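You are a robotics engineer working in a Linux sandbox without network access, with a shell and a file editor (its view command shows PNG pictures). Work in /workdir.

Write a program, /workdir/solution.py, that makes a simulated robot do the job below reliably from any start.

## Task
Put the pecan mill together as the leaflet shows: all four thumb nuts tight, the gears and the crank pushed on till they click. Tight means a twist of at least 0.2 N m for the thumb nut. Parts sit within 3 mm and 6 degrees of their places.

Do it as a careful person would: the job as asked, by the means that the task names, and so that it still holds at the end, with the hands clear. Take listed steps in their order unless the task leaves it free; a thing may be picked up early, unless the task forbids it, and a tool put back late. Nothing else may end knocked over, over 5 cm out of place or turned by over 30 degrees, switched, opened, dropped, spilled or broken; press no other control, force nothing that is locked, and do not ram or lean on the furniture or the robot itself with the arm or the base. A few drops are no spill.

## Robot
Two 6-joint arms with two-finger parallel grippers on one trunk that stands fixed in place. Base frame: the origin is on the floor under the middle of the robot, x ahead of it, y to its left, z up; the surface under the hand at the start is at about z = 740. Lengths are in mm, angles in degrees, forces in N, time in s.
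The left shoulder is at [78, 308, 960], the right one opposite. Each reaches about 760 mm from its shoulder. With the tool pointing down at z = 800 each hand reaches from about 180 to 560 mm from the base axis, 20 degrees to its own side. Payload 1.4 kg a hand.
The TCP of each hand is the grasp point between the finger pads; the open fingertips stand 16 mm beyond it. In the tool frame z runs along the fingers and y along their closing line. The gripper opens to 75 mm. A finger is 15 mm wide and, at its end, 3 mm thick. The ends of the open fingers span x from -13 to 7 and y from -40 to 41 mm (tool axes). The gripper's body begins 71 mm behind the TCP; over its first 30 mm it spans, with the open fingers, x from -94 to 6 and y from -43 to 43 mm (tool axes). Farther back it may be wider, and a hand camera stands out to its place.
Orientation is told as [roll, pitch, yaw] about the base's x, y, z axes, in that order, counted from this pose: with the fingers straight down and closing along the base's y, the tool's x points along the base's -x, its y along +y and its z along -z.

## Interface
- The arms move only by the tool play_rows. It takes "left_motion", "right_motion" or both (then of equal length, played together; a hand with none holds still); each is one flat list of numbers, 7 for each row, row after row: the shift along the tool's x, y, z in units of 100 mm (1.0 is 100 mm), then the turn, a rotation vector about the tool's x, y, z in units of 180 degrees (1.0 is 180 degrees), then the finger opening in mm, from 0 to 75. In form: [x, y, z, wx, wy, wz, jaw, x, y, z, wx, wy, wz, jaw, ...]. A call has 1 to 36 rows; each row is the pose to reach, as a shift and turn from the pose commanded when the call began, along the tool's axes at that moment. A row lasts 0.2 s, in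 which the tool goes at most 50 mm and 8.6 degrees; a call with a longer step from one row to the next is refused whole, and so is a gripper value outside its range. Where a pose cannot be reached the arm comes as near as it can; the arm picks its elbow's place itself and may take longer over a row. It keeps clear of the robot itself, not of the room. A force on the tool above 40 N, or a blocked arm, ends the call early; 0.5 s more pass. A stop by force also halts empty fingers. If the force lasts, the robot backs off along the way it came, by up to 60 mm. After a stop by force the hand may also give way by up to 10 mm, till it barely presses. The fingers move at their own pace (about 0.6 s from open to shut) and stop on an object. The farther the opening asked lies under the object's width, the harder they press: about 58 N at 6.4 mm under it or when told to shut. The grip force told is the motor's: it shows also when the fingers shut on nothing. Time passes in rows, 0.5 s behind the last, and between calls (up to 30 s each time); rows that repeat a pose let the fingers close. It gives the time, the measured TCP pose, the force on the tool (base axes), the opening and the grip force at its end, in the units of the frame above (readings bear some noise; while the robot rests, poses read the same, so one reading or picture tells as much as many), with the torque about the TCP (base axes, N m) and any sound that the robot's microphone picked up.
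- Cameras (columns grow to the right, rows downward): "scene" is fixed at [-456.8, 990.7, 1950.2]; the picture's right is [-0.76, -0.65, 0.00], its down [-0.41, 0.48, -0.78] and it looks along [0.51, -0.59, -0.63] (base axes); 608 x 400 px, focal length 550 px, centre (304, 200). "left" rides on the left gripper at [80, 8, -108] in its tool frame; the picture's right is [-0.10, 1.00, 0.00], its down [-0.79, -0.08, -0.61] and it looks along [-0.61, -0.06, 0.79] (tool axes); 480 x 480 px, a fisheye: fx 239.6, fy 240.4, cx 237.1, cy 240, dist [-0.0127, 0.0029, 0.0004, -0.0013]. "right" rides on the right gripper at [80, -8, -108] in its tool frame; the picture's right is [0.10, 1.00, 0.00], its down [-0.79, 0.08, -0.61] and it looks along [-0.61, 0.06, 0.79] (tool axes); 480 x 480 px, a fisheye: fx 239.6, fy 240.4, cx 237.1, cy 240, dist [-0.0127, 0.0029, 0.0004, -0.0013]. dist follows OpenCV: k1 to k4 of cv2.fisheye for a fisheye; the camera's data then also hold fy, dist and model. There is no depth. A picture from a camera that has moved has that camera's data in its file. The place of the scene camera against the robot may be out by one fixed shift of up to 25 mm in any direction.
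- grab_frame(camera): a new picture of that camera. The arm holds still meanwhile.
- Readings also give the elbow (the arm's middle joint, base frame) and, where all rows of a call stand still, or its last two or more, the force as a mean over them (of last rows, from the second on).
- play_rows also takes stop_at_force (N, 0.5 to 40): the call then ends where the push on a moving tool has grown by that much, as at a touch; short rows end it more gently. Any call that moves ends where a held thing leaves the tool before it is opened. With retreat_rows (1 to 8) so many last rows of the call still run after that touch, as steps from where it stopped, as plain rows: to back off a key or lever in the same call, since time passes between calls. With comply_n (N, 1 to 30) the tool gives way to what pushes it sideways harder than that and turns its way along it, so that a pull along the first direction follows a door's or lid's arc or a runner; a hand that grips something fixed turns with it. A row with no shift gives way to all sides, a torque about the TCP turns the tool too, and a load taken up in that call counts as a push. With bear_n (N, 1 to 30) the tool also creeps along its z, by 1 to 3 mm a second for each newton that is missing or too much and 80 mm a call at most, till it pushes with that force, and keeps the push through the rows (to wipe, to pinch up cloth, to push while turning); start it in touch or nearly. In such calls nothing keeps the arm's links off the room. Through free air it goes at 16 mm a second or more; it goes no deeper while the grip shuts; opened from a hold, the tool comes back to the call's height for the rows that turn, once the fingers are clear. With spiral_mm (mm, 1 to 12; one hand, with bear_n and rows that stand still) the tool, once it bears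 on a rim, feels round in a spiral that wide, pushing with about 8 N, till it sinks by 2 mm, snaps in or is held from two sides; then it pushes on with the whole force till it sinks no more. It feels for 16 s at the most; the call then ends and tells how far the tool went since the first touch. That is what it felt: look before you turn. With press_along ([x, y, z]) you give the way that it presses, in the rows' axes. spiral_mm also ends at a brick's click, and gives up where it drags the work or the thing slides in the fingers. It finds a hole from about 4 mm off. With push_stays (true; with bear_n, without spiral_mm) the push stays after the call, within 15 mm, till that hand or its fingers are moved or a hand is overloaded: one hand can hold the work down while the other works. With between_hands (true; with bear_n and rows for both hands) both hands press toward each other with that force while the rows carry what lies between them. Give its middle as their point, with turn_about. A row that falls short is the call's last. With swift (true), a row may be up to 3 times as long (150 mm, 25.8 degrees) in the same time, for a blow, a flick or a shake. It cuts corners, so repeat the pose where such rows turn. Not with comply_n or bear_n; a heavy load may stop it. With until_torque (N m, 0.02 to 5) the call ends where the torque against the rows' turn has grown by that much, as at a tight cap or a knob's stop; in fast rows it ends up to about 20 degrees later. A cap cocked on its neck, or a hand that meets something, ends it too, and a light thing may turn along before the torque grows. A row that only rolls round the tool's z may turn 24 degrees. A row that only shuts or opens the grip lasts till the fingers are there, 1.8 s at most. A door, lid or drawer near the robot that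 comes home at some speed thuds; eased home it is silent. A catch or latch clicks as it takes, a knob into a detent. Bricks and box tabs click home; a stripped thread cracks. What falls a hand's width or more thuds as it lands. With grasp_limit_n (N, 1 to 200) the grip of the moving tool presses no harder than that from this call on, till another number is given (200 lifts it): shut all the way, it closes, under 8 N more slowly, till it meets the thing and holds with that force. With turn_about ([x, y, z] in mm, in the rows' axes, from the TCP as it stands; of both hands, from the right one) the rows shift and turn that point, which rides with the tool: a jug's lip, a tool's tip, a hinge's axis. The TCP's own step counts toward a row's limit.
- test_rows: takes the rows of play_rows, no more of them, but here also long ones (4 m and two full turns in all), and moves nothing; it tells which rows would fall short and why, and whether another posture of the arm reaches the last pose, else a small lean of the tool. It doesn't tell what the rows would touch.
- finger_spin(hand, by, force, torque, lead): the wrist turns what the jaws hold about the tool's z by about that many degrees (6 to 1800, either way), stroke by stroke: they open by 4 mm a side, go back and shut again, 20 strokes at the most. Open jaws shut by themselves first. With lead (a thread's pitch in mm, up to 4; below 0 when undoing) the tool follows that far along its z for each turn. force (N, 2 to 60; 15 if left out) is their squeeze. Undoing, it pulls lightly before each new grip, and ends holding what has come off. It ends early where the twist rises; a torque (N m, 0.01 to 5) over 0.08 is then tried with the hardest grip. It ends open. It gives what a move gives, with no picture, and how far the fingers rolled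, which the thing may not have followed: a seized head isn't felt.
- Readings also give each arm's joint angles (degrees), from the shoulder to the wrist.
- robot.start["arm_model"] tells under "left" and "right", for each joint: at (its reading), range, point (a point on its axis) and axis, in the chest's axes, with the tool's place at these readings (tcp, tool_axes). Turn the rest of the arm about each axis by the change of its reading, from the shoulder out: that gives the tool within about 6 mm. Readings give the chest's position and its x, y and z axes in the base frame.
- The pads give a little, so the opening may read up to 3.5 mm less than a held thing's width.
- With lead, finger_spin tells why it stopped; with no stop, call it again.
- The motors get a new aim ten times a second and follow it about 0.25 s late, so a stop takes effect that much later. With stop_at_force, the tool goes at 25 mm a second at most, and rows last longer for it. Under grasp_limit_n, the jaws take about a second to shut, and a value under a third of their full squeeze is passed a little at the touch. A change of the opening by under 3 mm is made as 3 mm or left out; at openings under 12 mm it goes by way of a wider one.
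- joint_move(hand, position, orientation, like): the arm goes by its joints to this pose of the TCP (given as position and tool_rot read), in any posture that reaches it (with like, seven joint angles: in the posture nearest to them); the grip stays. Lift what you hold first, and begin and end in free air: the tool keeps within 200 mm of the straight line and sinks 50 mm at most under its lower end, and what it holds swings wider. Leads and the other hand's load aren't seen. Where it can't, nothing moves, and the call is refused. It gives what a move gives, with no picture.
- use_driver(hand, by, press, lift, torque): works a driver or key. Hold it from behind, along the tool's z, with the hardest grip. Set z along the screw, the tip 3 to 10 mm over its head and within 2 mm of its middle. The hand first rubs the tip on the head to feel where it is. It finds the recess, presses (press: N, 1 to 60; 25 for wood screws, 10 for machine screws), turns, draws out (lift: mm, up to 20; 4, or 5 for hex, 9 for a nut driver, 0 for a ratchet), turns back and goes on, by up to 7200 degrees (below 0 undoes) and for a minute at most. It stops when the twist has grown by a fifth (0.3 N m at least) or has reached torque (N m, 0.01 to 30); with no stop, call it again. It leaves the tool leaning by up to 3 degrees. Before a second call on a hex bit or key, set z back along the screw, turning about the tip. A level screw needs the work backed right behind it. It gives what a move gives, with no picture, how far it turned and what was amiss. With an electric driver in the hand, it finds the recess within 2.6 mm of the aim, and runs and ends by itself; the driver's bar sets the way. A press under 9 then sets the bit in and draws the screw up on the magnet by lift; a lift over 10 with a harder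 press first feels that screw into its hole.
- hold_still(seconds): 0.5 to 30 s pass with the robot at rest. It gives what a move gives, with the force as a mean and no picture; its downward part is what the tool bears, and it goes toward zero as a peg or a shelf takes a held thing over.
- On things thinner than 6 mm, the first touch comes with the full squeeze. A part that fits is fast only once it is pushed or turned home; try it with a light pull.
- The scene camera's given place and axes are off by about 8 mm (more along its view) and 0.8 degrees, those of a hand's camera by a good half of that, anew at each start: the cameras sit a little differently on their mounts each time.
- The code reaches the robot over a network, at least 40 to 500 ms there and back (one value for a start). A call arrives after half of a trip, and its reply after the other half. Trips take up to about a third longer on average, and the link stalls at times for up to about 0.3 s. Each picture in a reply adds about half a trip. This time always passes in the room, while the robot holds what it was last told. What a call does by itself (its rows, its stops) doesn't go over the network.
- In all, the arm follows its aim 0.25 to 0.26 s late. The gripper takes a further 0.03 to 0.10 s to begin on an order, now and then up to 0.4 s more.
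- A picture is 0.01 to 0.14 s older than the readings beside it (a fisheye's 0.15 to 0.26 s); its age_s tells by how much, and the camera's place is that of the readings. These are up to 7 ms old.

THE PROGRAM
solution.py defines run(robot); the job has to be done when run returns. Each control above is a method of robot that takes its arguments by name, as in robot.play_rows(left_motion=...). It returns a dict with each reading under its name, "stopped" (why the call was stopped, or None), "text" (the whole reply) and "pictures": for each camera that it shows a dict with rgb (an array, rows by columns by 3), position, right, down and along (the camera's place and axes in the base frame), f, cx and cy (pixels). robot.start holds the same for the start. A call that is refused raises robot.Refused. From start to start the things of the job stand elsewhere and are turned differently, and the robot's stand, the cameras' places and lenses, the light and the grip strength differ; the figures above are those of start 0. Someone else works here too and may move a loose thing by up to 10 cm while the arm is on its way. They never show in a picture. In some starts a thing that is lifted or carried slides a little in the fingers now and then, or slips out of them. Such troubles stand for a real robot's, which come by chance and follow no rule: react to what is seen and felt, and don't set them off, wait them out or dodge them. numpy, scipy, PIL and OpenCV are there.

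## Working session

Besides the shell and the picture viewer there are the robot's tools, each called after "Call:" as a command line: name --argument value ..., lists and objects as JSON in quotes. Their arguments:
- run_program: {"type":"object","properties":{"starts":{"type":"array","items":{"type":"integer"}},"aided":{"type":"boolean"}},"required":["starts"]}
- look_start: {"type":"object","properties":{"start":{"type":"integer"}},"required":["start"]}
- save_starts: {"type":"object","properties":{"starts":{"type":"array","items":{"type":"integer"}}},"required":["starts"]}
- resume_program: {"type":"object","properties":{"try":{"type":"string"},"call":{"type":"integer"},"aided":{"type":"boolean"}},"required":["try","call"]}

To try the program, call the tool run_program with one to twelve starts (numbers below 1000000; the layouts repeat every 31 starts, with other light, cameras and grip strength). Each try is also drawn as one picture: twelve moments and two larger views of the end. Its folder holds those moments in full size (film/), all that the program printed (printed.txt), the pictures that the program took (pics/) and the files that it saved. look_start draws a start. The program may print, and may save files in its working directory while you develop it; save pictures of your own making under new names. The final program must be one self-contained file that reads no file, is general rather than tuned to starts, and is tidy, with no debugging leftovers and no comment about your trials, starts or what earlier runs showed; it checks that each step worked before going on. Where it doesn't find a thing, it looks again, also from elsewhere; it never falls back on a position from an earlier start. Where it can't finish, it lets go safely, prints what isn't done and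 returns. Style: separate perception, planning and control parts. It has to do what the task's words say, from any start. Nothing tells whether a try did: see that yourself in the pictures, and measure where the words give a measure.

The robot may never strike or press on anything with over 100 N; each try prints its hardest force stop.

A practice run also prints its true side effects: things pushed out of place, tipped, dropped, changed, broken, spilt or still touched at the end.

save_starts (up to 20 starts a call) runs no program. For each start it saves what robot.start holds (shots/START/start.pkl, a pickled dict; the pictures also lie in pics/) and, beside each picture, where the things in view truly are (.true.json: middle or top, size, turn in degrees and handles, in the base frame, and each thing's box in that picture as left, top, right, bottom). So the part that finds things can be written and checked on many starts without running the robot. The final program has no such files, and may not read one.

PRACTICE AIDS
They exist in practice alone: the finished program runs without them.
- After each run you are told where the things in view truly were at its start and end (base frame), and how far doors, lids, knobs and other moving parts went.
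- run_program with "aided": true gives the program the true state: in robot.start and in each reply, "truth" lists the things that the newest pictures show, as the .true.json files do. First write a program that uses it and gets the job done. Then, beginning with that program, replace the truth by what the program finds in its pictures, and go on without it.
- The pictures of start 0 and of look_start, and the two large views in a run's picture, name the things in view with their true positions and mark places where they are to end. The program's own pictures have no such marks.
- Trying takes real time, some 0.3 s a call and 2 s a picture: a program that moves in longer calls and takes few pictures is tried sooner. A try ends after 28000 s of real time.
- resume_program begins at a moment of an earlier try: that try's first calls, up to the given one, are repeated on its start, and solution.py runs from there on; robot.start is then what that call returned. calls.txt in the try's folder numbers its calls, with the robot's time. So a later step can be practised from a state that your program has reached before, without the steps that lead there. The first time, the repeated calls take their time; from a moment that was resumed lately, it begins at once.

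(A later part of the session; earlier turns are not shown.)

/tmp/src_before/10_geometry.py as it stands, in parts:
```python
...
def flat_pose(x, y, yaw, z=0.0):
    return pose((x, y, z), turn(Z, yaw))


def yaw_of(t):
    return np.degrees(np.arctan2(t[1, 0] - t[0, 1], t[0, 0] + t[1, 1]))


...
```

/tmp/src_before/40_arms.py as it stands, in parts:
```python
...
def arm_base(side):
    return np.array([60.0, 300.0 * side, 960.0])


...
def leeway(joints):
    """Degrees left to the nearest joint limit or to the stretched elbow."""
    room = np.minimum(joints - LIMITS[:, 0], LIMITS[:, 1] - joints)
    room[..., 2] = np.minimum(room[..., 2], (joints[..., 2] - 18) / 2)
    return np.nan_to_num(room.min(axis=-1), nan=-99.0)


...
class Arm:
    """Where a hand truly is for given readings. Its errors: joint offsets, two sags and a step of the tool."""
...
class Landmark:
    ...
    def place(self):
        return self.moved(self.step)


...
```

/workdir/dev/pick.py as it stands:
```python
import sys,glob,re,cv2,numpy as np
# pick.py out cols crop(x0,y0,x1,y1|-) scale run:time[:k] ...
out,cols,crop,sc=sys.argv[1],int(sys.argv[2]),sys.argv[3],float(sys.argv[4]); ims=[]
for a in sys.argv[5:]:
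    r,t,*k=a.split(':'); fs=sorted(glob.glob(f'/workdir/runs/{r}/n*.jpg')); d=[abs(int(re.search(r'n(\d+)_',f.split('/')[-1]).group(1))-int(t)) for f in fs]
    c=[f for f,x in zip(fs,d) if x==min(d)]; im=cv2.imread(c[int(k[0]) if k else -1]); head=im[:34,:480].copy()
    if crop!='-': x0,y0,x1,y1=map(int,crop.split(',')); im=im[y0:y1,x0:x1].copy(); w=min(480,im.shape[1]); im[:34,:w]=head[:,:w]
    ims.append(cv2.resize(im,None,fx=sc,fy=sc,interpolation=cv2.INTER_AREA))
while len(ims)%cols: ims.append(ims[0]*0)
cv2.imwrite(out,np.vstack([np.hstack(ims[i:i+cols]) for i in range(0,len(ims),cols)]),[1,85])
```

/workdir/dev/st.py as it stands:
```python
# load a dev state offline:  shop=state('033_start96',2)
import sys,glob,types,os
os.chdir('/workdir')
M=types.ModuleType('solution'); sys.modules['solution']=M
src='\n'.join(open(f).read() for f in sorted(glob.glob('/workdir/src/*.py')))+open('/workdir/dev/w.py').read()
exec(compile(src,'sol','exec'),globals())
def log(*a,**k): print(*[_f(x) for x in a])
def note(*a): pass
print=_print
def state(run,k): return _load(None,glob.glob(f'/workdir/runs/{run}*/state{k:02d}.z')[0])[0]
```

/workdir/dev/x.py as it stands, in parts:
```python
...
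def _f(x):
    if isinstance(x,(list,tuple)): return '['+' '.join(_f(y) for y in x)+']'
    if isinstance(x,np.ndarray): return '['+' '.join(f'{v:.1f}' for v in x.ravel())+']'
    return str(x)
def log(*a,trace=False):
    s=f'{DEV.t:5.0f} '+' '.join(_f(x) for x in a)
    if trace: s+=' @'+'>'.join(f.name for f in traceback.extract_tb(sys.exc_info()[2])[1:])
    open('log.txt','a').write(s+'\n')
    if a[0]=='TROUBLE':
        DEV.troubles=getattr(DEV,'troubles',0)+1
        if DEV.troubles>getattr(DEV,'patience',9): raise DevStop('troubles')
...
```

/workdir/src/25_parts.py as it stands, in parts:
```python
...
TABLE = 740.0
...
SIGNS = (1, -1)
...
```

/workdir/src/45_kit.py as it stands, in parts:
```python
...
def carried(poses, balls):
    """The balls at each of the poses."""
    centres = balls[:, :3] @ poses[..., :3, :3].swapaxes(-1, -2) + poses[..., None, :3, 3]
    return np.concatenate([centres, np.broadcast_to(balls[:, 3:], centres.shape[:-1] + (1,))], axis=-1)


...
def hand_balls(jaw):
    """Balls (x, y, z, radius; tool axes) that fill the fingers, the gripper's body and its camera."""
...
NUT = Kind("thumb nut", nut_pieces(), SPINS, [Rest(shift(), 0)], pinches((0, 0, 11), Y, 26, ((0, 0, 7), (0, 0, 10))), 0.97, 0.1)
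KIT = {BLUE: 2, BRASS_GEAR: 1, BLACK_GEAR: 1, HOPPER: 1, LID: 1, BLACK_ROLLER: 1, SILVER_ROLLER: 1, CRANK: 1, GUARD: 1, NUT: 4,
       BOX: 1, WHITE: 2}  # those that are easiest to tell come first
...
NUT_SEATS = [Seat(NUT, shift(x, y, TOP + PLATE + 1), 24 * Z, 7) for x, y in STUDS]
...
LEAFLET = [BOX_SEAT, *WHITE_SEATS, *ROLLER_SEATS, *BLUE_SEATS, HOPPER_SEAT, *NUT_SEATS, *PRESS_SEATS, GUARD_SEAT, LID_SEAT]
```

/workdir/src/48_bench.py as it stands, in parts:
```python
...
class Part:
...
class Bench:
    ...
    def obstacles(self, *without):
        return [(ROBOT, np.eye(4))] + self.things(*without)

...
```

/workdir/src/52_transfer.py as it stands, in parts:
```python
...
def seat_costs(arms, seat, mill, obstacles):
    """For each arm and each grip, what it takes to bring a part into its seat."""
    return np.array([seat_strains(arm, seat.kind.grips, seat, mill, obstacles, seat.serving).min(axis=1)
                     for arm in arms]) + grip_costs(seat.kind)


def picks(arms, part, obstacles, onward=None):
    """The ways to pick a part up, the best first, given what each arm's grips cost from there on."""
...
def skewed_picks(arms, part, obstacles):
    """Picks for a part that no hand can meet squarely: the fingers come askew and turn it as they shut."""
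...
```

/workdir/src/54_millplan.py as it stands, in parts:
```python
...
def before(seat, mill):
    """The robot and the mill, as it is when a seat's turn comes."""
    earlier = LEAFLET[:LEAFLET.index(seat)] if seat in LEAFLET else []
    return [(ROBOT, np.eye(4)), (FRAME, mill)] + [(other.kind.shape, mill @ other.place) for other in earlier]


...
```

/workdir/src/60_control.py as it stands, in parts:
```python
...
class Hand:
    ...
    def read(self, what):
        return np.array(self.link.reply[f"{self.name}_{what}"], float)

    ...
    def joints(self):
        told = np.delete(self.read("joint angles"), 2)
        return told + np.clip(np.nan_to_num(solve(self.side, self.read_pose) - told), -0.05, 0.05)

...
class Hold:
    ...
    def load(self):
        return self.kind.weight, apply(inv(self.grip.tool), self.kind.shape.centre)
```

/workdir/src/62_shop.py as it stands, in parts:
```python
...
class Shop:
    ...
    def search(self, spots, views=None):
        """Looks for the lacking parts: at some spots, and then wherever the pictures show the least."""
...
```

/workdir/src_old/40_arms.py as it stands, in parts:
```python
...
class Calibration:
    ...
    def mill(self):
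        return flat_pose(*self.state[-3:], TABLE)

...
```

```bash
cd /workdir; cat dev/probe.py | head -60; cat runs/038_start111/printed.txt | tail -5 | cut -c1-1500; ls runs/038_start111 | grep -v "^n"
```

```text
import re,pickle
def run(robot):
    link=Link(robot); hands=[Hand(link,n) for n in SIDES]
    for h in hands: h.travel([PARK],40)
    h=hands[0]; print(robot.start['chest position'])
    q0=np.array([52,15,138,-36,145,30.]); s=''
    for jaw in (29.,):
      for j in range(6):
        for d in (-30,-12,12,30) if j else (0,-30,-12,12):
            q=q0.copy(); q[j]+=d
            mid=np.array([47,6,110,-10,131,16.])
            way=np.vstack([np.linspace(h.aim,mid,13)[1:],np.linspace(mid,q,25)[1:]])
            t=robot.test_rows(**{h.name+'_motion':h.rows(way,np.full(36,jaw))})['text']
            m=re.search(r'row (\d+): ([^;)]*)',t)
            s+=f'{j}{d:+d}:'+(f'{m.group(1)}{m.group(2)[-6:]} ' if m else 'ok ')
    print(s)
Giving up: no hand can bring the silver roller to its place. Not done: putting the silver roller in; putting the blue bearing in; putting the blue bearing in; p
calls.txt
film
film.png
log.txt
pics
printed.txt
solution.py
state01.z
state02.z
state03.z
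state04.z
state05.z
state06.z
state07.z
```

```bash
cd /workdir; python3 dev/pick.py v/a.jpg 4 - 0.5 038_start111:675 038_start111:679 038_start113:238 038_start113:320 038_start113:333 038_start117:202 038_start117:271 038_start117:278; grep -n "roller" runs/038_start111/log.txt | cut -c1-150 | head -20
```

```text
117:  612 STEP 6 putting the black roller in calls 235 cpu 45
118:  612 take black roller [549.0 413.0 766.0] 1 cost 2.4 jaw 75.0 z [0.0 0.2 -1.0]
119:  624   see black roller 1.53 [-3.8 -1.2 -0.9 0.2 0.0 1.6]
120:  627   see black roller 1.35 [0.5 -0.6 -0.4 -0.1 -0.0 0.0]
123:  634 insert black roller left z [-0.0 -0.2 -1.0]
135:  669   confirm black roller 1.49 [-3.5 1.0 7.7 -0.5 0.0 -0.8] [TRUE [[-19.9 -6.7 114.0] -1 90 [830.0 879.0]]]
136:  669 STEP 7 putting the silver roller in calls 263 cpu 45
137:  669 take silver roller [540.0 347.0 765.0] 1 cost 1.6 jaw 75.0 z [0.0 0.1 -1.0]
138:  675   see silver roller 1.17 [0.4 15.5 -11.9 -0.0 0.1 1.5]
139:  675 TROUBLE the silver roller lies a little elsewhere @put_in>fetch>take>close_in
140:  678 take silver roller [556.0 344.0 753.0] 1 cost 2.2 jaw 75.0 z [0.0 0.2 -1.0]
141:  679   see silver roller 1.31 [4.9 -14.7 -8.4 0.1 -0.0 -1.6]
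142:  679 TROUBLE the silver roller lies a little elsewhere @put_in>fetch>take>close_in
143:  682 TROUBLE no hand can bring the silver roller to its place @put_in>fetch
144:  686 TROUBLE no hand can bring the silver roller to its place @put_in>fetch
145:  690 TROUBLE no hand can bring the silver roller to its place @put_in>fetch
146:  694 TROUBLE no hand can bring the silver roller to its place @put_in>fetch
```

View /workdir/v/a.jpg

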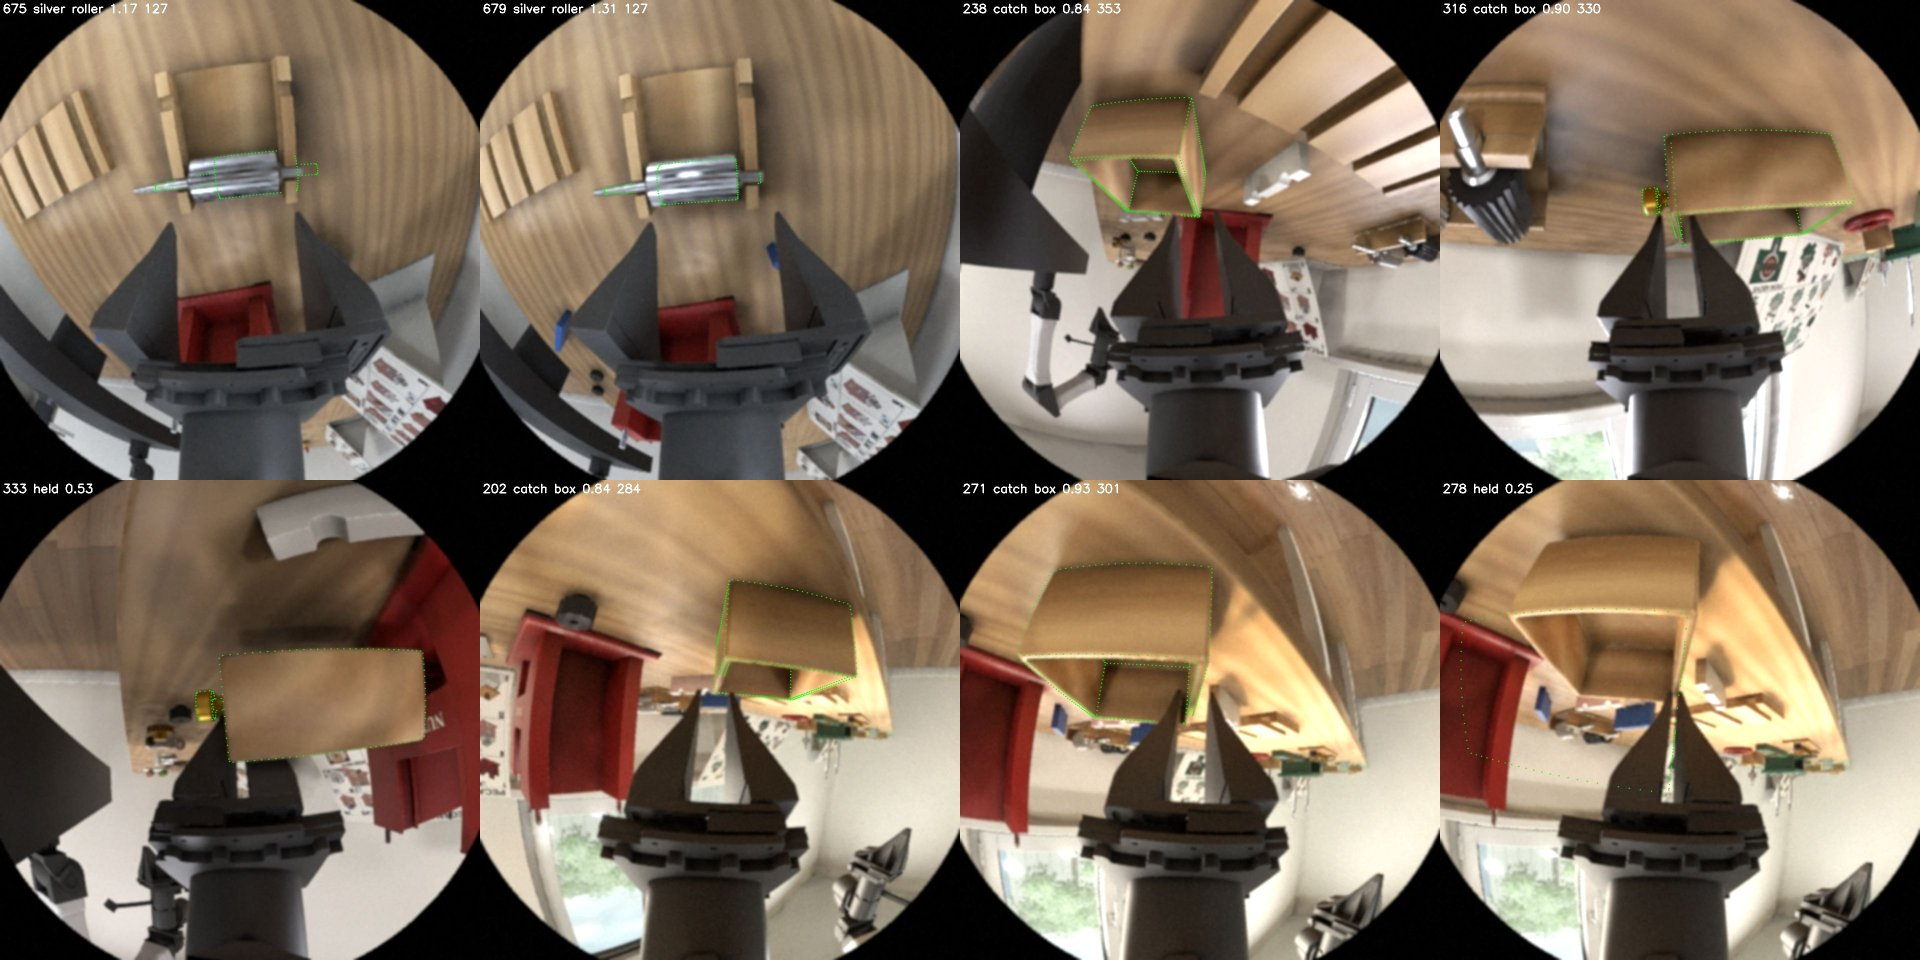

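```bash
cd /workdir; cat > dev/g1.py <<'E'
exec(open('/workdir/dev/st.py').read())
s=state('038_start112',4); b=s.bench
print('mill',_f(b.mill[:3,3]),yaw_of(b.mill))
for seat in LEAFLET:
    c=seat_costs(s.arms,seat,b.mill,before(seat,b.mill)); print(seat.kind.name,_f(c.min(axis=1)),np.isfinite(c).sum(axis=1),_f(c[:,seat.kind.handy].min(axis=1)))
for p in b.loose: print(p.kind.name,_f(p.place[:3,3]))
for k in (1,11,13,15,17):
    s=state('038_start115',k); b=s.bench
    print(k,_f(b.mill[:3,3]),round(yaw_of(b.mill)),[_f(p.place[:3,3]) for p in b.loose if p.kind is NUT])
for p in b.loose:
    if p.kind is NUT: print(len(picks(s.arms,p,b.obstacles(p))),len(picks(s.arms,p,b.obstacles(p)+b.clutter)),len(picks(s.arms,p,b.obstacles(p)[:1])),len(skewed_picks(s.arms,p,b.obstacles(p))))
c=seat_costs(s.arms,NUT_SEATS[3],b.mill,b.obstacles()); print(_f(c.min(axis=1)),np.isfinite(c).sum(axis=1))
E
python3 dev/g1.py; grep -E "mill|shove|drag" runs/038_start112/log.txt | grep -v "  drag" | cut -c1-120 | head -30
```

```text
mill [484.0 -88.1 740.0] -89.74757437824096
catch box [inf inf] [0 0] [inf inf]
white bearing [inf 2.9] [0 1] [inf 2.9]
white bearing [3.2 1.4] [1 4] [3.2 1.4]
black roller [inf 0.9] [0 6] [inf 0.9]
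silver roller [1.4 1.9] [3 2] [1.4 1.9]
blue bearing [3.1 1.6] [ 1 13] [inf 1.6]
blue bearing [1.5 1.3] [ 8 24] [1.5 1.3]
hopper [0.5 0.4] [ 6 15] [0.5 0.4]
thumb nut [0.9 1.3] [18 16] [1.1 1.5]
thumb nut [inf 1.0] [ 0 28] [inf 1.0]
thumb nut [1.0 1.3] [28 30] [1.0 1.4]
thumb nut [1.5 1.0] [ 8 32] [2.7 1.0]
black gear [1.4 1.4] [3 3] [1.4 1.4]
brass gear [1.6 1.7] [1 3] [1.6 1.7]
crank [1.3 1.4] [ 6 14] [inf inf]
finger guard [2.1 0.7] [ 5 19] [2.1 0.7]
hopper lid [0.4 0.4] [30 65] [0.6 0.4]
blue bearing [494.1 561.0 739.0]
blue bearing [740.7 432.2 739.6]
brass gear [390.8 -314.0 740.0]
black gear [361.6 -394.8 740.0]
hopper lid [617.5 -312.1 739.8]
black roller [711.4 306.3 762.7]
silver roller [708.9 239.2 768.5]
finger guard [473.6 -402.3 740.0]
thumb nut [409.6 177.1 740.0]
white bearing [347.9 117.4 740.6]
white bearing [617.0 460.8 739.6]
hopper [604.0 -444.0 740.0]
crank [336.0 80.3 750.6]
thumb nut [364.0 -24.0 740.0]
thumb nut [364.0 -180.0 740.0]
thumb nut [376.0 -240.0 740.0]
1 [483.3 158.3 740.1] 5 ['[349.4 28.8 740.0]', '[656.2 -174.3 740.0]', '[630.6 150.4 739.9]', '[747.1 -146.7 740.0]']
11 [488.8 130.3 740.0] -85 ['[349.4 28.8 740.0]', '[656.2 -174.3 740.0]', '[630.6 150.4 739.9]', '[747.1 -146.7 740.0]']
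13 [488.8 130.3 740.0] -85 ['[656.2 -174.3 740.0]', '[630.6 150.4 739.9]', '[747.1 -146.7 740.0]']
15 [488.8 130.3 740.0] -85 ['[630.6 150.4 739.9]', '[747.1 -146.7 740.0]']
17 [488.8 130.3 740.0] -85 ['[747.1 -146.7 740.0]']
0 0 0 0
[1.3 0.9] [32 24]
  130 shove [480.0 -100.0] -90 12 [hopper crank thumb nut thumb nut thumb nut]
  317 drag 1 6 12 12 to [480.0 -100.0] -90
  326   mill left 0.73 [1.1 -1.6 -0.4 -0.2 0.0 -0.2]
  382   mill left 0.74 [-9.3 3.9 4.3 -0.1 -0.5 0.2]
  382 shove [484.0 -88.0] -90 2 []
  412   mill left 0.6 [3.4 -1.6 3.6 -0.5 -1.0 0.2]
  418   mill left 0.57 [1.0 0.2 3.4 -0.5 -1.1 0.4]
  443   mill left 0.72 [2.6 3.2 4.6 0.0 -1.1 -0.1]
  453   mill left 0.61 [3.6 -0.7 5.1 0.8 0.4 1.3]
  462   mill left 0.56 [3.4 0.3 3.4 0.2 -0.5 0.1]
  503   mill right 0.58 [-3.6 5.6 0.2 0.6 0.4 -0.6]
```

```bash
cd /workdir; ls shots | tr '\n' ' '; ls shots/0 shots/0/pics; python3 -c "
import json;d=json.load(open('shots/0/pics/000_scene.true.json'));d=d['things'] if isinstance(d,dict) else d
print(len(d));print(d[0]);print([x['name'] for x in d])"; head -30 dev/p3.py
```

```text
0 1 10 11 12 13 14 15 16 17 18 19 2 20 21 22 23 24 25 26 27 28 29 3 30 31 32 33 34 35 36 37 38 39 4 5 6 7 8 9 shots/0:
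pics
start.pkl

shots/0/pics:
000_left.json
000_left.png
000_left.true.json
000_right.json
000_right.png
000_right.true.json
000_scene.json
000_scene.png
000_scene.true.json
16
{'name': 'mill frame', 'centre': [518.0, -6.0, 824.0], 'size': [202.0, 142.0, 169.0], 'yaw': -93.0, 'tilt': 0, 'foot_top_z': [740.0, 909.0], 'box': [242, 160, 290, 243]}
['mill frame', 'catch box', 'white bearing', 'blue bearing', 'white bearing', 'blue bearing', 'black roller', 'silver roller', 'hopper', 'finger guard', 'hopper lid', 'black gear', 'brass gear', 'crank', 'thumb nut', 'thumb nut']
exec(open('/workdir/dev/dat.py').read())
K={k.name:k for k in KIT}
def bench_of(n):
    A,M,P,B=pickle.load(open(f'/workdir/data/full{n}.pkl','rb')); arms=[Arm(s,a[0]) for s,a in zip((1,-1),A)]
    for a,(mo,e) in zip(arms,A): a.errors=e
    b=Bench(M)
    for k,pl in P: b.add(K[k],pl)
    b.chart(B>.5); return arms,b
def chart(b,n,extra=None):
    im=np.full(b.top.shape+(3,),255,np.uint8); im[~b.top]=215; im[b.covered]=90; im[b.clutter[0][0].distance[:,:,3].repeat(2,0).repeat(2,1)<0]=0
    if extra is not None: im[extra]=(150,255,150)
    for k,t in enumerate(b.things()): im[footprint(t)]=(0,0,255) if k==0 else (255,120,0)
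    im=np.ascontiguousarray(im[::-1,::-1]); cv2.putText(im,str(n),(4,190),0,.5,(0,160,255),2); return im
def f(n):
    arms,b=bench_of(n); t=time.process_time(); s=plan_shove(arms,b); out=f'{n} {b.mill[0,3]:.0f} {b.mill[1,3]:.0f} {yaw_of(b.mill):.0f} -> '
    if s is None: return out+'NONE',chart(b,n)
    g=s.way[-1]; out+=f'{g[0,3]:.0f} {g[1,3]:.0f} {yaw_of(g):.0f} {[p.kind.name for p in s.in_the_way]} t{time.process_time()-t:.0f} '; way=s.way
    while len(way)>1 and gap(way[0],way[-1])[0]+gap(way[0],way[-1])[1]>0.1:
        a,gr,c=plan_drag(arms,way,b.obstacles(*s.in_the_way)[:1]+b.things(*s.in_the_way)[1:]); out+=f'[{a and a.side} {c}/{len(way)}]'
        if c<2: break
        way=way[c-1:]
    return out,chart(b,n,s.kept_free)
if __name__=='__main__':
    R=pool(f,[int(a) for a in sys.argv[1:]] or ALL); print('\n'.join(r[0] for r in R)); mont([r[1] for r in R],5,'/workdir/v/a.jpg')
```

```bash
cd /workdir; cat > dev/g2.py <<'E'
exec(open('/workdir/dev/st.py').read())
import json,collections
D=collections.defaultdict(list)
for n in range(31):
    T={}
    for f in glob.glob(f'shots/{n}/pics/*.true.json'):
        d=json.load(open(f)); d=d['things'] if isinstance(d,dict) else d
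        for x in d: T[(x['name'],tuple(x['centre']))]=x
    for x in T.values():
        D[x['name']].append(min(np.linalg.norm(np.array(x['centre'][:2])-arm_base(s)[:2]) for s in SIGNS))
arm=Arm(1,np.eye(4))
for k in KIT:
    v=np.sort(D[k.name]); out=[]
    for yaw in (0,45,90,135):
        last=0
        for d in range(560,800,10):
            pl=flat_pose(60+d,300,yaw,TABLE)@k.rests[0].place
            if picks([arm],Part(k,pl),[]): last=d
        out.append(last)
    print(k.name,len(v),v[:3].round(),v[-7:].round(),'reach',out)
E
python3 dev/g2.py
```

```text
blue bearing 62 [213. 221. 227.] [610. 615. 660. 686. 692. 731. 731.] reach [720, 660, 0, 660]
brass gear 31 [187. 192. 201.] [425. 429. 430. 462. 473. 475. 488.] reach [610, 610, 610, 610]
black gear 31 [184. 236. 237.] [401. 409. 413. 428. 449. 462. 622.] reach [610, 610, 610, 610]
hopper 31 [302. 401. 403.] [567. 574. 578. 598. 609. 617. 693.] reach [680, 690, 680, 690]
hopper lid 31 [315. 335. 354.] [512. 524. 551. 553. 578. 585. 613.] reach [690, 680, 690, 680]
black roller 31 [420. 466. 475.] [637. 640. 643. 654. 659. 663. 688.] reach [740, 720, 690, 720]
silver roller 31 [431. 453. 455.] [631. 632. 632. 633. 644. 675. 696.] reach [740, 720, 690, 720]
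crank 31 [196. 203. 213.] [432. 451. 458. 480. 482. 495. 528.] reach [600, 560, 0, 570]
finger guard 31 [206. 213. 217.] [421. 437. 445. 445. 471. 478. 500.] reach [720, 720, 720, 720]
thumb nut 62 [210. 254. 273.] [616. 618. 650. 650. 679. 702. 711.] reach [690, 690, 690, 690]
catch box 31 [231. 232. 242.] [370. 381. 413. 435. 437. 473. 555.] reach [670, 650, 660, 650]
white bearing 62 [115. 183. 190.] [572. 588. 589. 609. 626. 651. 662.] reach [720, 660, 0, 660]
```

```bash
cd /workdir; cat > dev/g3.py <<'E'
exec(open('/workdir/dev/st.py').read())
arm=Arm(1,np.eye(4))
for g in NUT.grips:
    t=g.tool
    if t[2,2]<-0.4 and t[2,2]>-0.95:
        b=carried(t,hand_balls(40)); cl=(b[:,2]-b[:,3]).min()
        best=0
        for d in range(600,780,2):
            T=flat_pose(60+d,300,0,TABLE)@NUT.turns@t
            if leeway(arm.joints(T)).max()>2.5: best=d
        print(_f(t[:3,2]),_f(t[:3,0]),_f(t[:3,3]),round(cl,1),best,_f(b[(b[:,2]-b[:,3]).argmin()]))
E
python3 dev/g3.py
```

```text
[0.9 0.0 -0.5] [-0.5 0.0 -0.9] [-6.1 0.0 14.5] -22.8 724 [-139.6 -8.0 -0.8 22.0]
[0.9 0.0 -0.5] [-0.5 0.0 -0.9] [-8.7 0.0 16.0] -21.3 726 [-142.2 -8.0 0.7 22.0]
[0.8 0.0 -0.6] [-0.6 0.0 -0.8] [-5.4 0.0 15.5] 1.6 694 [-139.5 -8.0 23.6 22.0]
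[0.8 0.0 -0.6] [-0.6 0.0 -0.8] [-7.7 0.0 17.4] 3.6 696 [-141.8 -8.0 25.6 22.0]
[0.6 0.0 -0.8] [-0.8 0.0 -0.6] [-4.5 0.0 16.4] 1.8 658 [1.5 21.3 3.1 1.3]
[0.6 0.0 -0.8] [-0.8 0.0 -0.6] [-6.4 0.0 18.7] 4.1 660 [-0.5 21.3 5.4 1.3]
[0.5 0.0 -0.9] [-0.9 0.0 -0.5] [-3.5 0.0 17.1] 1.6 618 [0.1 21.3 2.9 1.3]
[0.5 0.0 -0.9] [-0.9 0.0 -0.5] [-5.0 0.0 19.7] 4.2 620 [-1.4 21.3 5.5 1.3]
[0.3 0.0 -0.9] [-0.9 0.0 -0.3] [-2.4 0.0 17.6] 1.7 0 [-1.3 21.3 3.1 1.3]
[0.3 0.0 -0.9] [-0.9 0.0 -0.3] [-3.4 0.0 20.4] 4.6 0 [-2.4 21.3 5.9 1.3]
[-0.3 0.0 -0.9] [-0.9 0.0 0.3] [2.4 0.0 17.6] 1.1 0 [3.2 21.3 2.4 1.3]
[-0.3 0.0 -0.9] [-0.9 0.0 0.3] [3.4 0.0 20.4] 3.9 0 [4.3 21.3 5.2 1.3]
[-0.5 0.0 -0.9] [-0.9 0.0 0.5] [3.5 0.0 17.1] 0.6 0 [1.7 21.3 1.9 1.3]
[-0.5 0.0 -0.9] [-0.9 0.0 0.5] [5.0 0.0 19.7] 3.2 0 [3.2 21.3 4.5 1.3]
[-0.6 0.0 -0.8] [-0.8 0.0 0.6] [4.5 0.0 16.4] 0.5 608 [0.1 21.3 1.8 1.3]
[-0.6 0.0 -0.8] [-0.8 0.0 0.6] [6.4 0.0 18.7] 2.8 608 [2.0 21.3 4.1 1.3]
[-0.8 0.0 -0.6] [-0.6 0.0 0.8] [5.4 0.0 15.5] -11.6 614 [120.9 -32.0 5.4 17.0]
[-0.8 0.0 -0.6] [-0.6 0.0 0.8] [7.7 0.0 17.4] -9.7 616 [123.2 -32.0 7.3 17.0]
[-0.9 0.0 -0.5] [-0.5 0.0 0.9] [6.1 0.0 14.5] -32.5 0 [118.1 -32.0 -15.5 17.0]
[-0.9 0.0 -0.5] [-0.5 0.0 0.9] [8.7 0.0 16.0] -31.0 0 [120.7 -32.0 -14.0 17.0]
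```

```bash
cd /workdir; for d in runs/038_*; do echo -n "$d $(grep -c grab $d/calls.txt) pics $(grep -c play $d/calls.txt) plays; "; stat -c %y $d/solution.py $d/state01.z $d/log.txt $d/film.png | cut -c12-19 | tr '\n' ' '; echo; done; awk '/STEP/{print}' runs/038_start118/log.txt | head -3; for f in runs/038_start118/state*.z; do stat -c %y $f | cut -c12-19; done | tr '\n' ' '
```

```text
runs/038_start107 47 pics 97 plays; 18:40:34 18:43:45 18:47:51 00:00:00 
runs/038_start108 155 pics 251 plays; 18:40:22 18:45:28 18:53:49 00:00:00 
runs/038_start109 239 pics 685 plays; 18:40:22 18:43:10 19:27:56 00:00:00 
runs/038_start110 189 pics 452 plays; 18:40:22 18:43:27 19:06:30 00:00:00 
runs/038_start111 87 pics 186 plays; 18:40:34 18:44:07 18:51:43 00:00:00 
runs/038_start112 85 pics 171 plays; 18:40:32 18:43:26 18:50:22 00:00:00 
runs/038_start113 47 pics 74 plays; 18:40:49 18:44:07 18:47:01 00:00:00 
runs/038_start114 190 pics 558 plays; 18:40:34 18:43:49 19:09:02 00:00:00 
runs/038_start115 202 pics 597 plays; 18:40:21 18:43:11 19:17:14 00:00:00 
runs/038_start116 368 pics 827 plays; 18:40:47 18:44:18 19:31:37 00:00:00 
runs/038_start117 29 pics 44 plays; 18:40:46 18:44:14 18:45:54 00:00:00 
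runs/038_start118 324 pics 922 plays; 18:40:49 18:47:23 19:41:59 00:00:00 
    0 STEP 0 finding the parts calls 0 cpu 2
  428 STEP 1 standing the frame within reach calls 133 cpu 48
  508 STEP 2 putting the catch box in calls 172 cpu 56
18:47:23 18:48:30 18:49:17 18:49:33 18:50:29 18:51:26 18:53:10 18:54:49 18:56:54 18:57:40 18:58:17 18:59:08 19:03:09 19:05:46 19:10:11 19:10:50 19:15:20 19:16:13 19:20:51 19:26:10 19:39:33 
```

```bash
cd /workdir; sed -n '/STEP 21/,$p' runs/038_start118/log.txt | cut -c1-170 | head -32; grep -B7 -A1 "missed the black roller" runs/038_start118/log.txt | cut -c1-150 | head -32;  grep -B6 -A8 "missed the silver roller" runs/038_start115/log.txt | cut -c1-150 | head -24; python3 dev/pick.py v/a.jpg 4 - 0.5 038_start118:3273 038_start118:3284 038_start118:3300 038_start118:752 038_start118:767 038_start115:843 038_start115:862 038_start118:2913:-1
```

```text
 3127 STEP 21 putting the crank in calls 1158 cpu 133
 3127 take crank [370.0 -189.0 751.0] -1 cost 2.6 jaw 34 z [-0.0 0.0 -1.0]
 3142   see crank 0.88 [-3.2 1.8 -1.0 1.1 1.2 -1.3]
 3144   see crank 0.79 [1.3 0.1 -0.3 0.5 0.8 -0.8]
 3148   shut [-0.4 1.9 -2.5 -0.3 -0.2 0.0] w 19.5
 3150   held 0.53 SLID [-3.1 0.4 6.2 0.6 -6.6 -2.2] w 19.2
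 3150 lay crank [288.0 -124.0 751.0]
 3153   held 0.58  [0.8 -0.0 -1.2 2.2 -1.9 0.3] w 19.2
 3158   down [2.8 0.5 -0.6 0.3 -0.2 -0.2]
 3163 take crank [288.0 -124.0 751.0] 1 cost 2.0 jaw 35 z [-0.0 -0.0 -1.0]
 3181   see crank 1.16 [1.1 1.8 -0.0 -0.2 1.2 0.0]
 3183   see crank 1.14 [0.3 -1.7 -1.1 0.8 0.9 0.2]
 3186   shut [-1.5 0.4 -0.8 -0.0 0.0 -0.1] w 21.0
 3188   held 0.62  [-2.2 0.3 2.4 -2.2 1.2 -1.4] w 21.0
 3188 lay crank [338.0 193.0 751.0]
 3202   held 0.66  [-2.9 0.2 3.3 -3.2 3.3 -1.4] w 21.0
 3207   down [0.4 -2.4 1.6 -0.1 0.3 0.5]
 3212 take crank [338.0 193.0 751.0] 1 cost 3.9 jaw 34 z [-0.1 -0.5 -0.9]
 3223   see crank 0.96 [-0.2 -1.6 0.7 1.7 1.3 -0.4]
 3225   see crank 0.86 [0.7 -0.7 0.0 -0.4 1.5 -0.8]
 3228   shut [0.7 -0.6 -1.3 0.1 0.6 0.1] w 19.2
 3230   held 0.71  [-1.2 -1.3 -0.8 -4.9 2.9 -0.7] w 19.2
 3230 lay crank [416.0 174.0 751.0]
 3238   held 0.62  [-1.6 -1.6 0.2 -3.7 0.5 -1.1] w 19.2
 3242   down [0.2 0.6 -2.3 0.3 -0.4 0.1]
 3248 take crank [416.0 174.0 751.0] 1 cost 2.6 jaw 34 z [0.0 -0.0 -1.0]
 3251   see crank 1.06 [-0.9 0.5 -4.8 1.7 0.2 -0.1]
 3253   see crank 1.03 [0.7 0.4 1.0 0.6 0.6 -0.1]
 3256   shut [0.2 -0.6 0.4 0.2 0.4 -0.1] w 19.3
 3258   held 0.17  [-1.0 0.1 -0.5 -1.7 -0.5 -1.5] w 16.5
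 3258 hand over crank to grip 21
 3268   held 0.2  [-0.1 0.3 -1.6 2.1 0.8 1.0] w 16.5
  732   shut [1.9 -1.4 0.1 0.2 0.3 0.1] w 35.2
  735   held 0.57  [1.6 0.4 -1.6 0.3 -0.4 0.2] w 35.2
  735 hand over black roller to grip 65
  740   held 0.62  [1.9 0.5 -2.3 0.4 -0.4 0.3] w 35.2
  745   see black roller 1.36 [0.4 -2.3 -1.1 -1.3 0.0 0.9]
  747   see black roller 1.4 [-0.7 0.3 -0.6 -0.9 0.0 1.2]
  751   shut [-1.0 0.0 0.1 -0.1 -0.0 0.4] w 70.5
  756 TROUBLE the fingers have missed the black roller @put_in>fetch>regrasp>hand_over>close_in
  757 hand over black roller to grip 65
  759   held 0.63  [1.7 0.4 -2.1 0.4 -0.5 0.4] w 35.2
  760   see black roller 1.37 [0.7 -1.7 -0.9 -1.9 0.0 2.0]
  763   see black roller 1.4 [-0.5 0.9 -0.5 -0.5 0.0 0.3]
  766   shut [-3.5 -1.2 0.3 0.1 -0.2 0.6] w 70.5
  771 TROUBLE the fingers have missed the black roller @put_in>fetch>regrasp>hand_over>close_in
  773 hand over black roller to grip 65
  774   held 0.62  [1.8 0.5 -2.2 0.4 -0.5 0.3] w 35.2
  776   see black roller 1.39 [0.2 -1.9 -1.7 -1.9 0.0 2.1]
  778   see black roller 1.37 [-0.8 0.3 -0.4 -0.5 -0.0 0.3]
  782   shut [-1.7 -0.8 -0.4 0.0 -0.2 0.4] w 70.5
  786 TROUBLE the fingers have missed the black roller @put_in>fetch>regrasp>hand_over>close_in
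  788 hand over black roller to grip 65
  820   held 0.54  [1.0 0.5 -3.7 -0.1 -0.2 -0.1] w 35.3
  820 hand over silver roller to grip 65
  830   held 0.46  [1.3 0.2 -3.6 0.5 0.2 0.4] w 35.3
  835   see silver roller 1.2 [3.3 0.0 -1.3 -1.1 -0.1 -0.9]
  838   see silver roller 1.11 [-0.6 0.5 -0.2 0.8 0.0 -0.1]
  842   shut [0.9 -2.3 -3.7 0.1 0.3 0.2] w 0.0
  847 TROUBLE the fingers have missed the silver roller @put_in>fetch>regrasp>hand_over>close_in
  849 hand over silver roller to grip 65
  852   held 0.53  [3.6 1.0 -2.6 -1.4 2.0 -1.1] w 35.3
  854   see silver roller 1.24 [3.5 -0.1 1.8 5.1 -0.1 -2.9]
  856   see silver roller 1.15 [0.2 -0.3 -0.0 -0.7 -0.0 0.0]
  860   shut [1.0 -3.7 -2.8 0.8 0.4 0.6] w 0.0
  866 TROUBLE the fingers have missed the silver roller @put_in>fetch>regrasp>hand_over>close_in
  868 hand over silver roller to grip 65
  871   held 0.54  [5.2 0.4 -0.8 -0.2 2.6 -0.2] w 35.3
  873   see silver roller 1.24 [2.4 -0.6 1.8 3.9 -0.0 0.1]
  875   see silver roller 1.18 [0.9 0.9 1.0 2.8 -0.0 -1.0]
  879   shut [1.7 -2.7 -0.3 0.2 0.2 0.4] w 65.7
  891   held 0.73  [-0.1 -0.3 -1.2 -1.7 0.6 -0.2] w 65.7
  891 hand over silver roller to grip 65
  897   held 0.62  [0.0 -0.3 -0.8 -1.9 0.5 -0.7] w 65.7
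```

View /workdir/v/a.jpg

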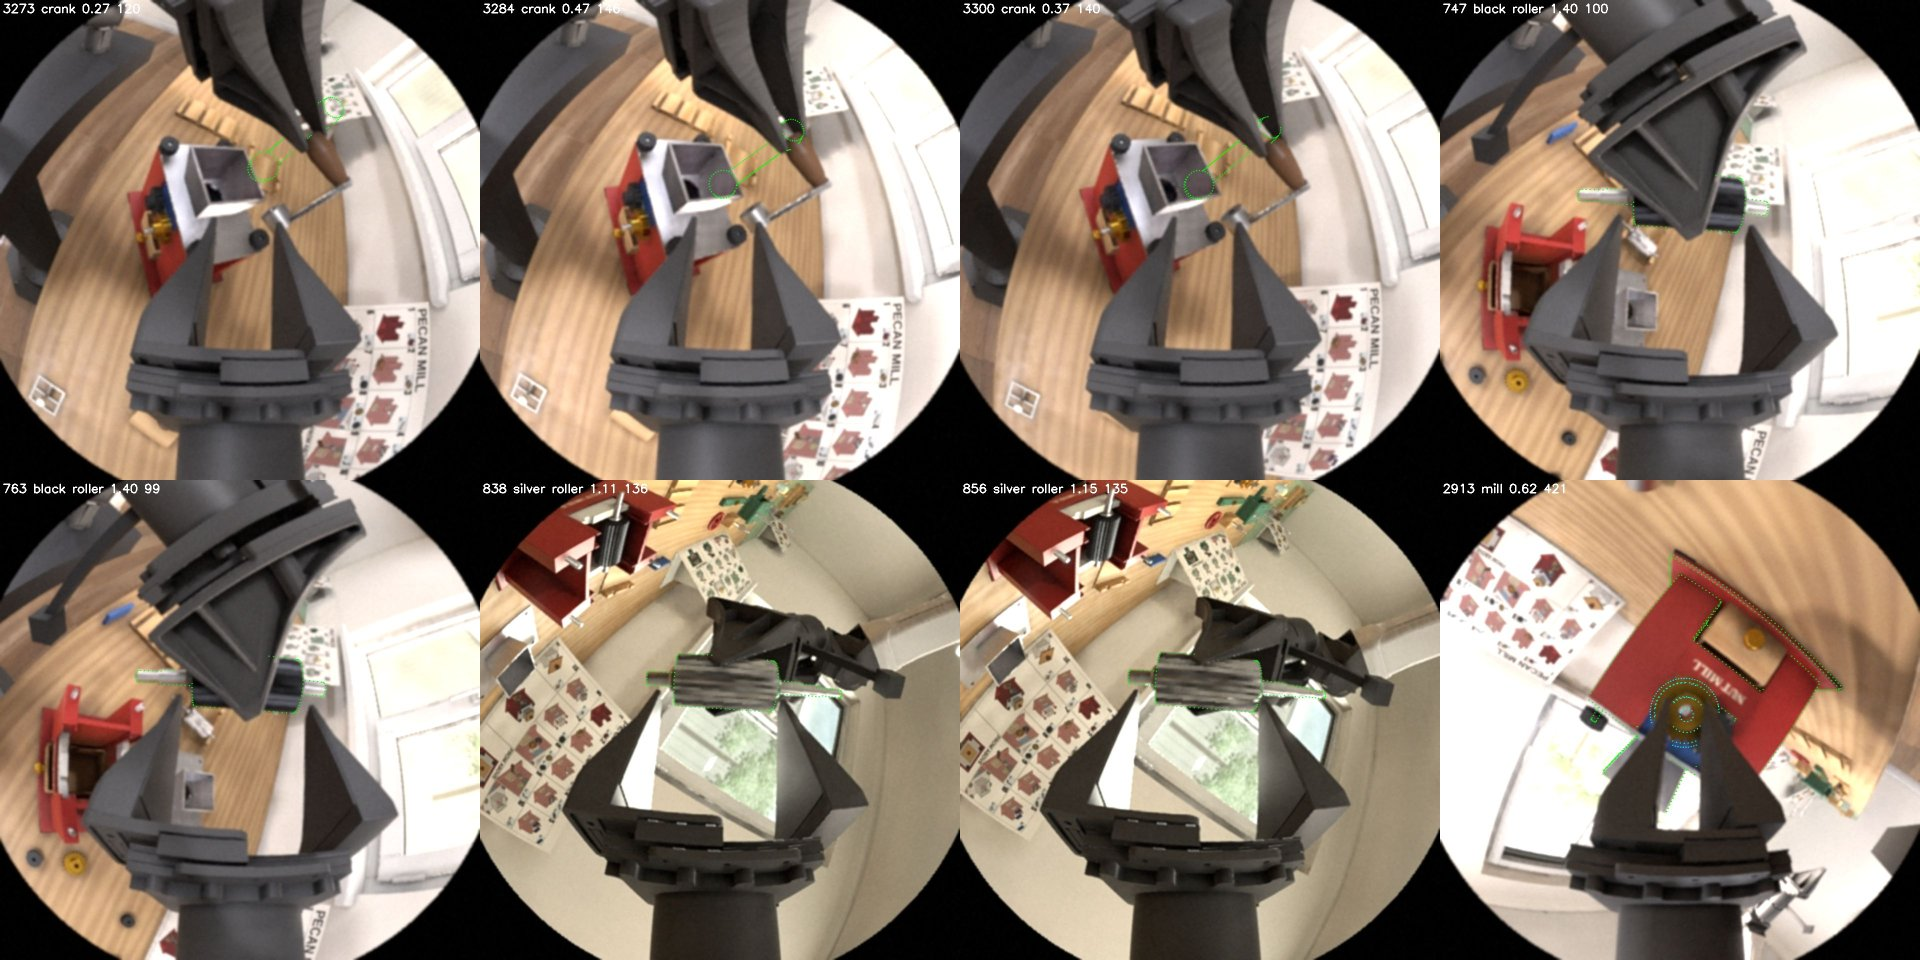

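```bash
cd /workdir; cat > dev/g4.py <<'E'
import glob,re,collections,numpy as np
np.set_printoptions(precision=1,suppress=True,linewidth=200)
S=collections.defaultdict(list); H=collections.defaultdict(list); Mo=collections.defaultdict(list); SH=collections.defaultdict(list)
vec=lambda s:np.array(s.split(),float)
for f in sorted(glob.glob('runs/03[4-8]*/log.txt')):
    L=open(f).read().splitlines()
    for i,l in enumerate(L):
        m=re.match(r'\s*\d+ take (.*?) \[',l)
        if m and i+4<len(L) and ' see ' in L[i+1] and ' see ' in L[i+2] and 'shut' in L[i+3]:
            k=m.group(1); a,b,c=[vec(re.search(r'\[(.*?)\]',x).group(1)) for x in L[i+1:i+4]]
            S[k].append([a[2],b[2],a[2]+b[2],np.hypot(*a[:2]),np.hypot(*b[:2]),*c[:3]])
            if 'held' in L[i+4]:
                h=vec(re.search(r'\[(.*?)\]',L[i+4]).group(1)); H[k].append([float(L[i+4].split()[2])*10,-.6*h[0]+.8*h[2],.8*h[0]+.6*h[2],h[4]])
        m=re.match(r'\s*\d+ insert (.*?) (left|right)',l)
        if m: kind=m.group(1)
        m=re.match(r'\s*\d+\s+mouth \[(.*?)\] \[TRUE \[\[(.*?)\] (\S+) (\S+)',l)
        if m and '038' in f: Mo[kind].append(vec(m.group(2))-vec(m.group(1)))
        if 'SLID' in l: SH[f[5:17]].append(re.sub(r'\s+',' ',l)[:70])
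for k,v in S.items(): print(f'{k:14s}',len(v),'z1 z2 sum xy1 xy2 shut',np.mean(v,0),np.std(v,0),'| held m los lat tilt',np.median(H[k],0),np.std(H[k],0))
for k,v in Mo.items(): print(k,len(v),np.median(v,0),np.std(v,0),abs(np.array(v)-np.median(v,0)).max(0))
for k,v in SH.items(): print(k,v[:3])
E
python3 dev/g4.py; python3 -c "
import json
d=json.load(open('shots/0/pics/000_scene.true.json'));d=d['things'] if isinstance(d,dict) else d
for x in d: print(x['name'],x['size'],x['foot_top_z'])"
```

```text
catch box      46 z1 z2 sum xy1 xy2 shut [-0.4  0.4  0.   3.1  1.5  0.9  0.1 -2. ] [1.5 0.9 1.6 1.5 0.9 0.9 1.1 6.7] | held m los lat tilt [6.1 1.1 0.3 0.1] [1.  1.6 1.7 4.2]
white bearing  54 z1 z2 sum xy1 xy2 shut [ 1.5 -0.4  1.1  3.2  2.5  0.2  0.3 -0.6] [2.2 1.7 2.7 1.9 1.6 1.4 1.4 2.4] | held m los lat tilt [ 7.3  0.6  0.3 -0.1] [1.  2.2 1.1 1.2]
blue bearing   23 z1 z2 sum xy1 xy2 shut [ 0.6  0.6  1.2  3.9  1.7  1.3  0.2 -0.3] [2.  0.8 2.  1.9 1.1 1.1 1.3 2.1] | held m los lat tilt [8.9 0.5 0.2 0. ] [0.5 2.2 1.  0.7]
thumb nut      47 z1 z2 sum xy1 xy2 shut [ 2.1  0.4  2.4  3.3  1.6  0.5 -0.1 -0.2] [1.7 1.9 2.2 1.9 1.1 1.7 1.3 0.9] | held m los lat tilt [ 8.2 -1.2 -0.   0. ] [0.8 2.4 1.6 2.2]
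crank          10 z1 z2 sum xy1 xy2 shut [-0.  -0.3 -0.3  2.7  1.3 -0.3  0.4 -1. ] [2.6 0.9 2.1 1.6 0.5 0.7 1.2 0.9] | held m los lat tilt [ 6.6  3.2 -0.2  0. ] [1.7 2.5 1.  4.7]
brass gear     8 z1 z2 sum xy1 xy2 shut [ 1.1  1.5  2.6  3.8  1.4 -2.6 -0.5 -1.2] [1.3 1.6 1.6 2.7 0.7 5.  1.7 1.5] | held m los lat tilt [ 4.4 -0.6 -1.  -0.1] [0.5 0.8 1.1 0.4]
hopper         12 z1 z2 sum xy1 xy2 shut [ 0.4 -0.4 -0.1  2.4  2.   0.4 -1.3 -1.3] [1.5 0.7 1.6 1.8 1.3 3.  4.6 2.5] | held m los lat tilt [ 7.4  0.3  0.3 -0.1] [0.5 0.8 0.8 0.2]
hopper lid     2 z1 z2 sum xy1 xy2 shut [-3.4 -0.3 -3.7  5.2  1.8 -0.3 -0.3 -1.1] [0.  0.6 0.6 0.2 1.4 0.1 0.1 0.7] | held m los lat tilt [7.2 2.1 0.2 0.1] [0.3 1.7 0.4 0.2]
black roller   10 z1 z2 sum xy1 xy2 shut [-0.6  1.   0.4  5.2  2.7  0.3 -0.4 -0.9] [2.3 1.1 1.9 2.3 2.1 1.1 1.  1. ] | held m los lat tilt [ 6.2 -0.1 -0.7 -0.4] [1.  2.5 0.7 1.5]
black gear     7 z1 z2 sum xy1 xy2 shut [ 2.   1.2  3.2  2.8  1.3 -0.8  0.1 -0.2] [0.8 0.7 1.3 1.9 0.7 2.1 1.5 0.8] | held m los lat tilt [ 5.2 -0.   0.4  0.6] [0.3 1.  0.9 1.3]
silver roller  8 z1 z2 sum xy1 xy2 shut [ 0.3 -0.4 -0.2  2.7  1.9 -0.7  0.  -1.4] [2.8 1.1 2.1 0.8 1.3 1.5 1.2 0.9] | held m los lat tilt [ 5.7 -0.2 -0.1 -0.4] [0.8 1.7 0.7 1.2]
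finger guard   1 z1 z2 sum xy1 xy2 shut [ 3.2  0.   3.2  2.1  0.2  5.5 -5.4 -2.8] [0. 0. 0. 0. 0. 0. 0. 0.] | held m los lat tilt [7.5 0.3 0.6 0.3] [0. 0. 0. 0.]
catch box 8 [-1.1  0.4  1.6] [1.7 1.9 0.9] [3.1 4.1 1.9]
white bearing 17 [-0.6  1.   0.4] [1.6 1.3 0.7] [3.9 2.5 1.4]
black roller 7 [0.  1.3 0.2] [1.7 0.8 0.8] [3.1 1.7 1.2]
silver roller 6 [ 0.9  1.6 -0.3] [0.6 0.6 0.7] [1.1 0.9 1. ]
blue bearing 13 [0.  0.1 0.2] [1.5 1.8 0.8] [3.1 4.1 1.6]
hopper 6 [-0.2  0.5 -0.1] [1.1 1.  0.9] [2.5 2.2 1.5]
thumb nut 19 [-0.1  0.7 -2. ] [2.1 1.3 1.3] [4.9 3.2 3. ]
black gear 3 [-0.1  2.3  1. ] [2.4 2.4 1. ] [4.2 4.9 1.6]
brass gear 3 [2.5 8.9 0.6] [1.4 8.7 1.1] [ 2.2 18.4  2.1]
034_start97/ [' 301 held 0.39 SLID [2.9 2.2 -3.2 -0.5 -10.4 0.1] w 3.4']
037_start100 [' 1491 held 0.68 SLID [-7.0 0.4 -2.7 1.0 24.6 -1.0] w 24.1']
037_start103 [' 988 held 0.63 SLID [0.2 6.9 23.1 -2.4 9.7 -4.0] w 9.0']
037_start104 [' 1632 held 0.72 SLID [5.1 -0.2 -9.1 0.5 -3.5 0.2] w 24.0', ' 1679 held 0.81 SLID [-8.3 0.7 0.5 1.6 10.7 -3.0] w 24.2']
037_start105 [' 1708 held 0.75 SLID [-5.6 -0.5 0.8 -0.8 6.4 -0.1] w 9.1']
037_start95/ [' 1557 held 0.68 SLID [-0.9 -0.7 -3.6 -0.9 12.6 -0.3] w 9.0']
037_start97/ [' 1181 held 0.85 SLID [-1.9 -0.0 -0.5 -0.1 14.6 0.1] w 24.1']
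038_start107 [' 355 held 0.57 SLID [3.4 0.3 3.6 1.0 -14.3 0.9] w 3.2']
038_start110 [' 623 held 0.82 SLID [0.8 2.3 2.9 -1.6 0.0 -0.8] w 9.2', ' 1406 held 0.69 SLID [2.1 0.3 -4.2 0.2 -5.3 -0.8] w 25.5', ' 1416 held 0.59 SLID [-10.4 1.3 18.6 -1.8 0.8 -0.6] w 25.5']
038_start113 [' 333 held 0.53 SLID [5.0 0.8 4.5 -0.4 -20.9 -0.3] w 3.2']
038_start117 [' 278 held 0.25 SLID [-8.7 -0.0 -1.7 3.5 -27.5 1.5] w 2.8']
038_start118 [' 1655 held 0.74 SLID [-2.7 -0.3 -12.9 -0.2 -7.3 0.8] w 23.9', ' 2845 held 0.3 SLID [-2.7 -0.6 -15.2 1.5 -1.9 4.9] w 18.7', ' 2859 held 0.4 SLID [15.3 -0.1 -17.7 -0.6 -11.4 -0.4] w 18.7']
mill frame [202.0, 142.0, 169.0] [740.0, 909.0]
catch box [71.0, 116.0, 44.0] [740.0, 784.0]
white bearing [78.0, 10.0, 25.0] [740.0, 765.0]
blue bearing [78.0, 10.0, 34.0] [740.0, 775.0]
white bearing [78.0, 10.0, 25.0] [740.0, 765.0]
blue bearing [78.0, 10.0, 34.0] [740.0, 775.0]
black roller [36.0, 36.0, 126.0] [748.0, 789.0]
silver roller [36.0, 36.0, 143.0] [748.0, 789.0]
hopper [176.0, 106.0, 60.0] [740.0, 800.0]
finger guard [50.0, 50.0, 45.0] [740.0, 785.0]
hopper lid [82.0, 82.0, 36.0] [740.0, 776.0]
black gear [39.0, 39.0, 20.0] [740.0, 760.0]
brass gear [39.0, 39.0, 20.0] [740.0, 760.0]
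crank [22.0, 79.0, 46.0] [736.0, 767.0]
thumb nut [27.0, 27.0, 17.0] [740.0, 757.0]
thumb nut [27.0, 27.0, 17.0] [740.0, 757.0]
```

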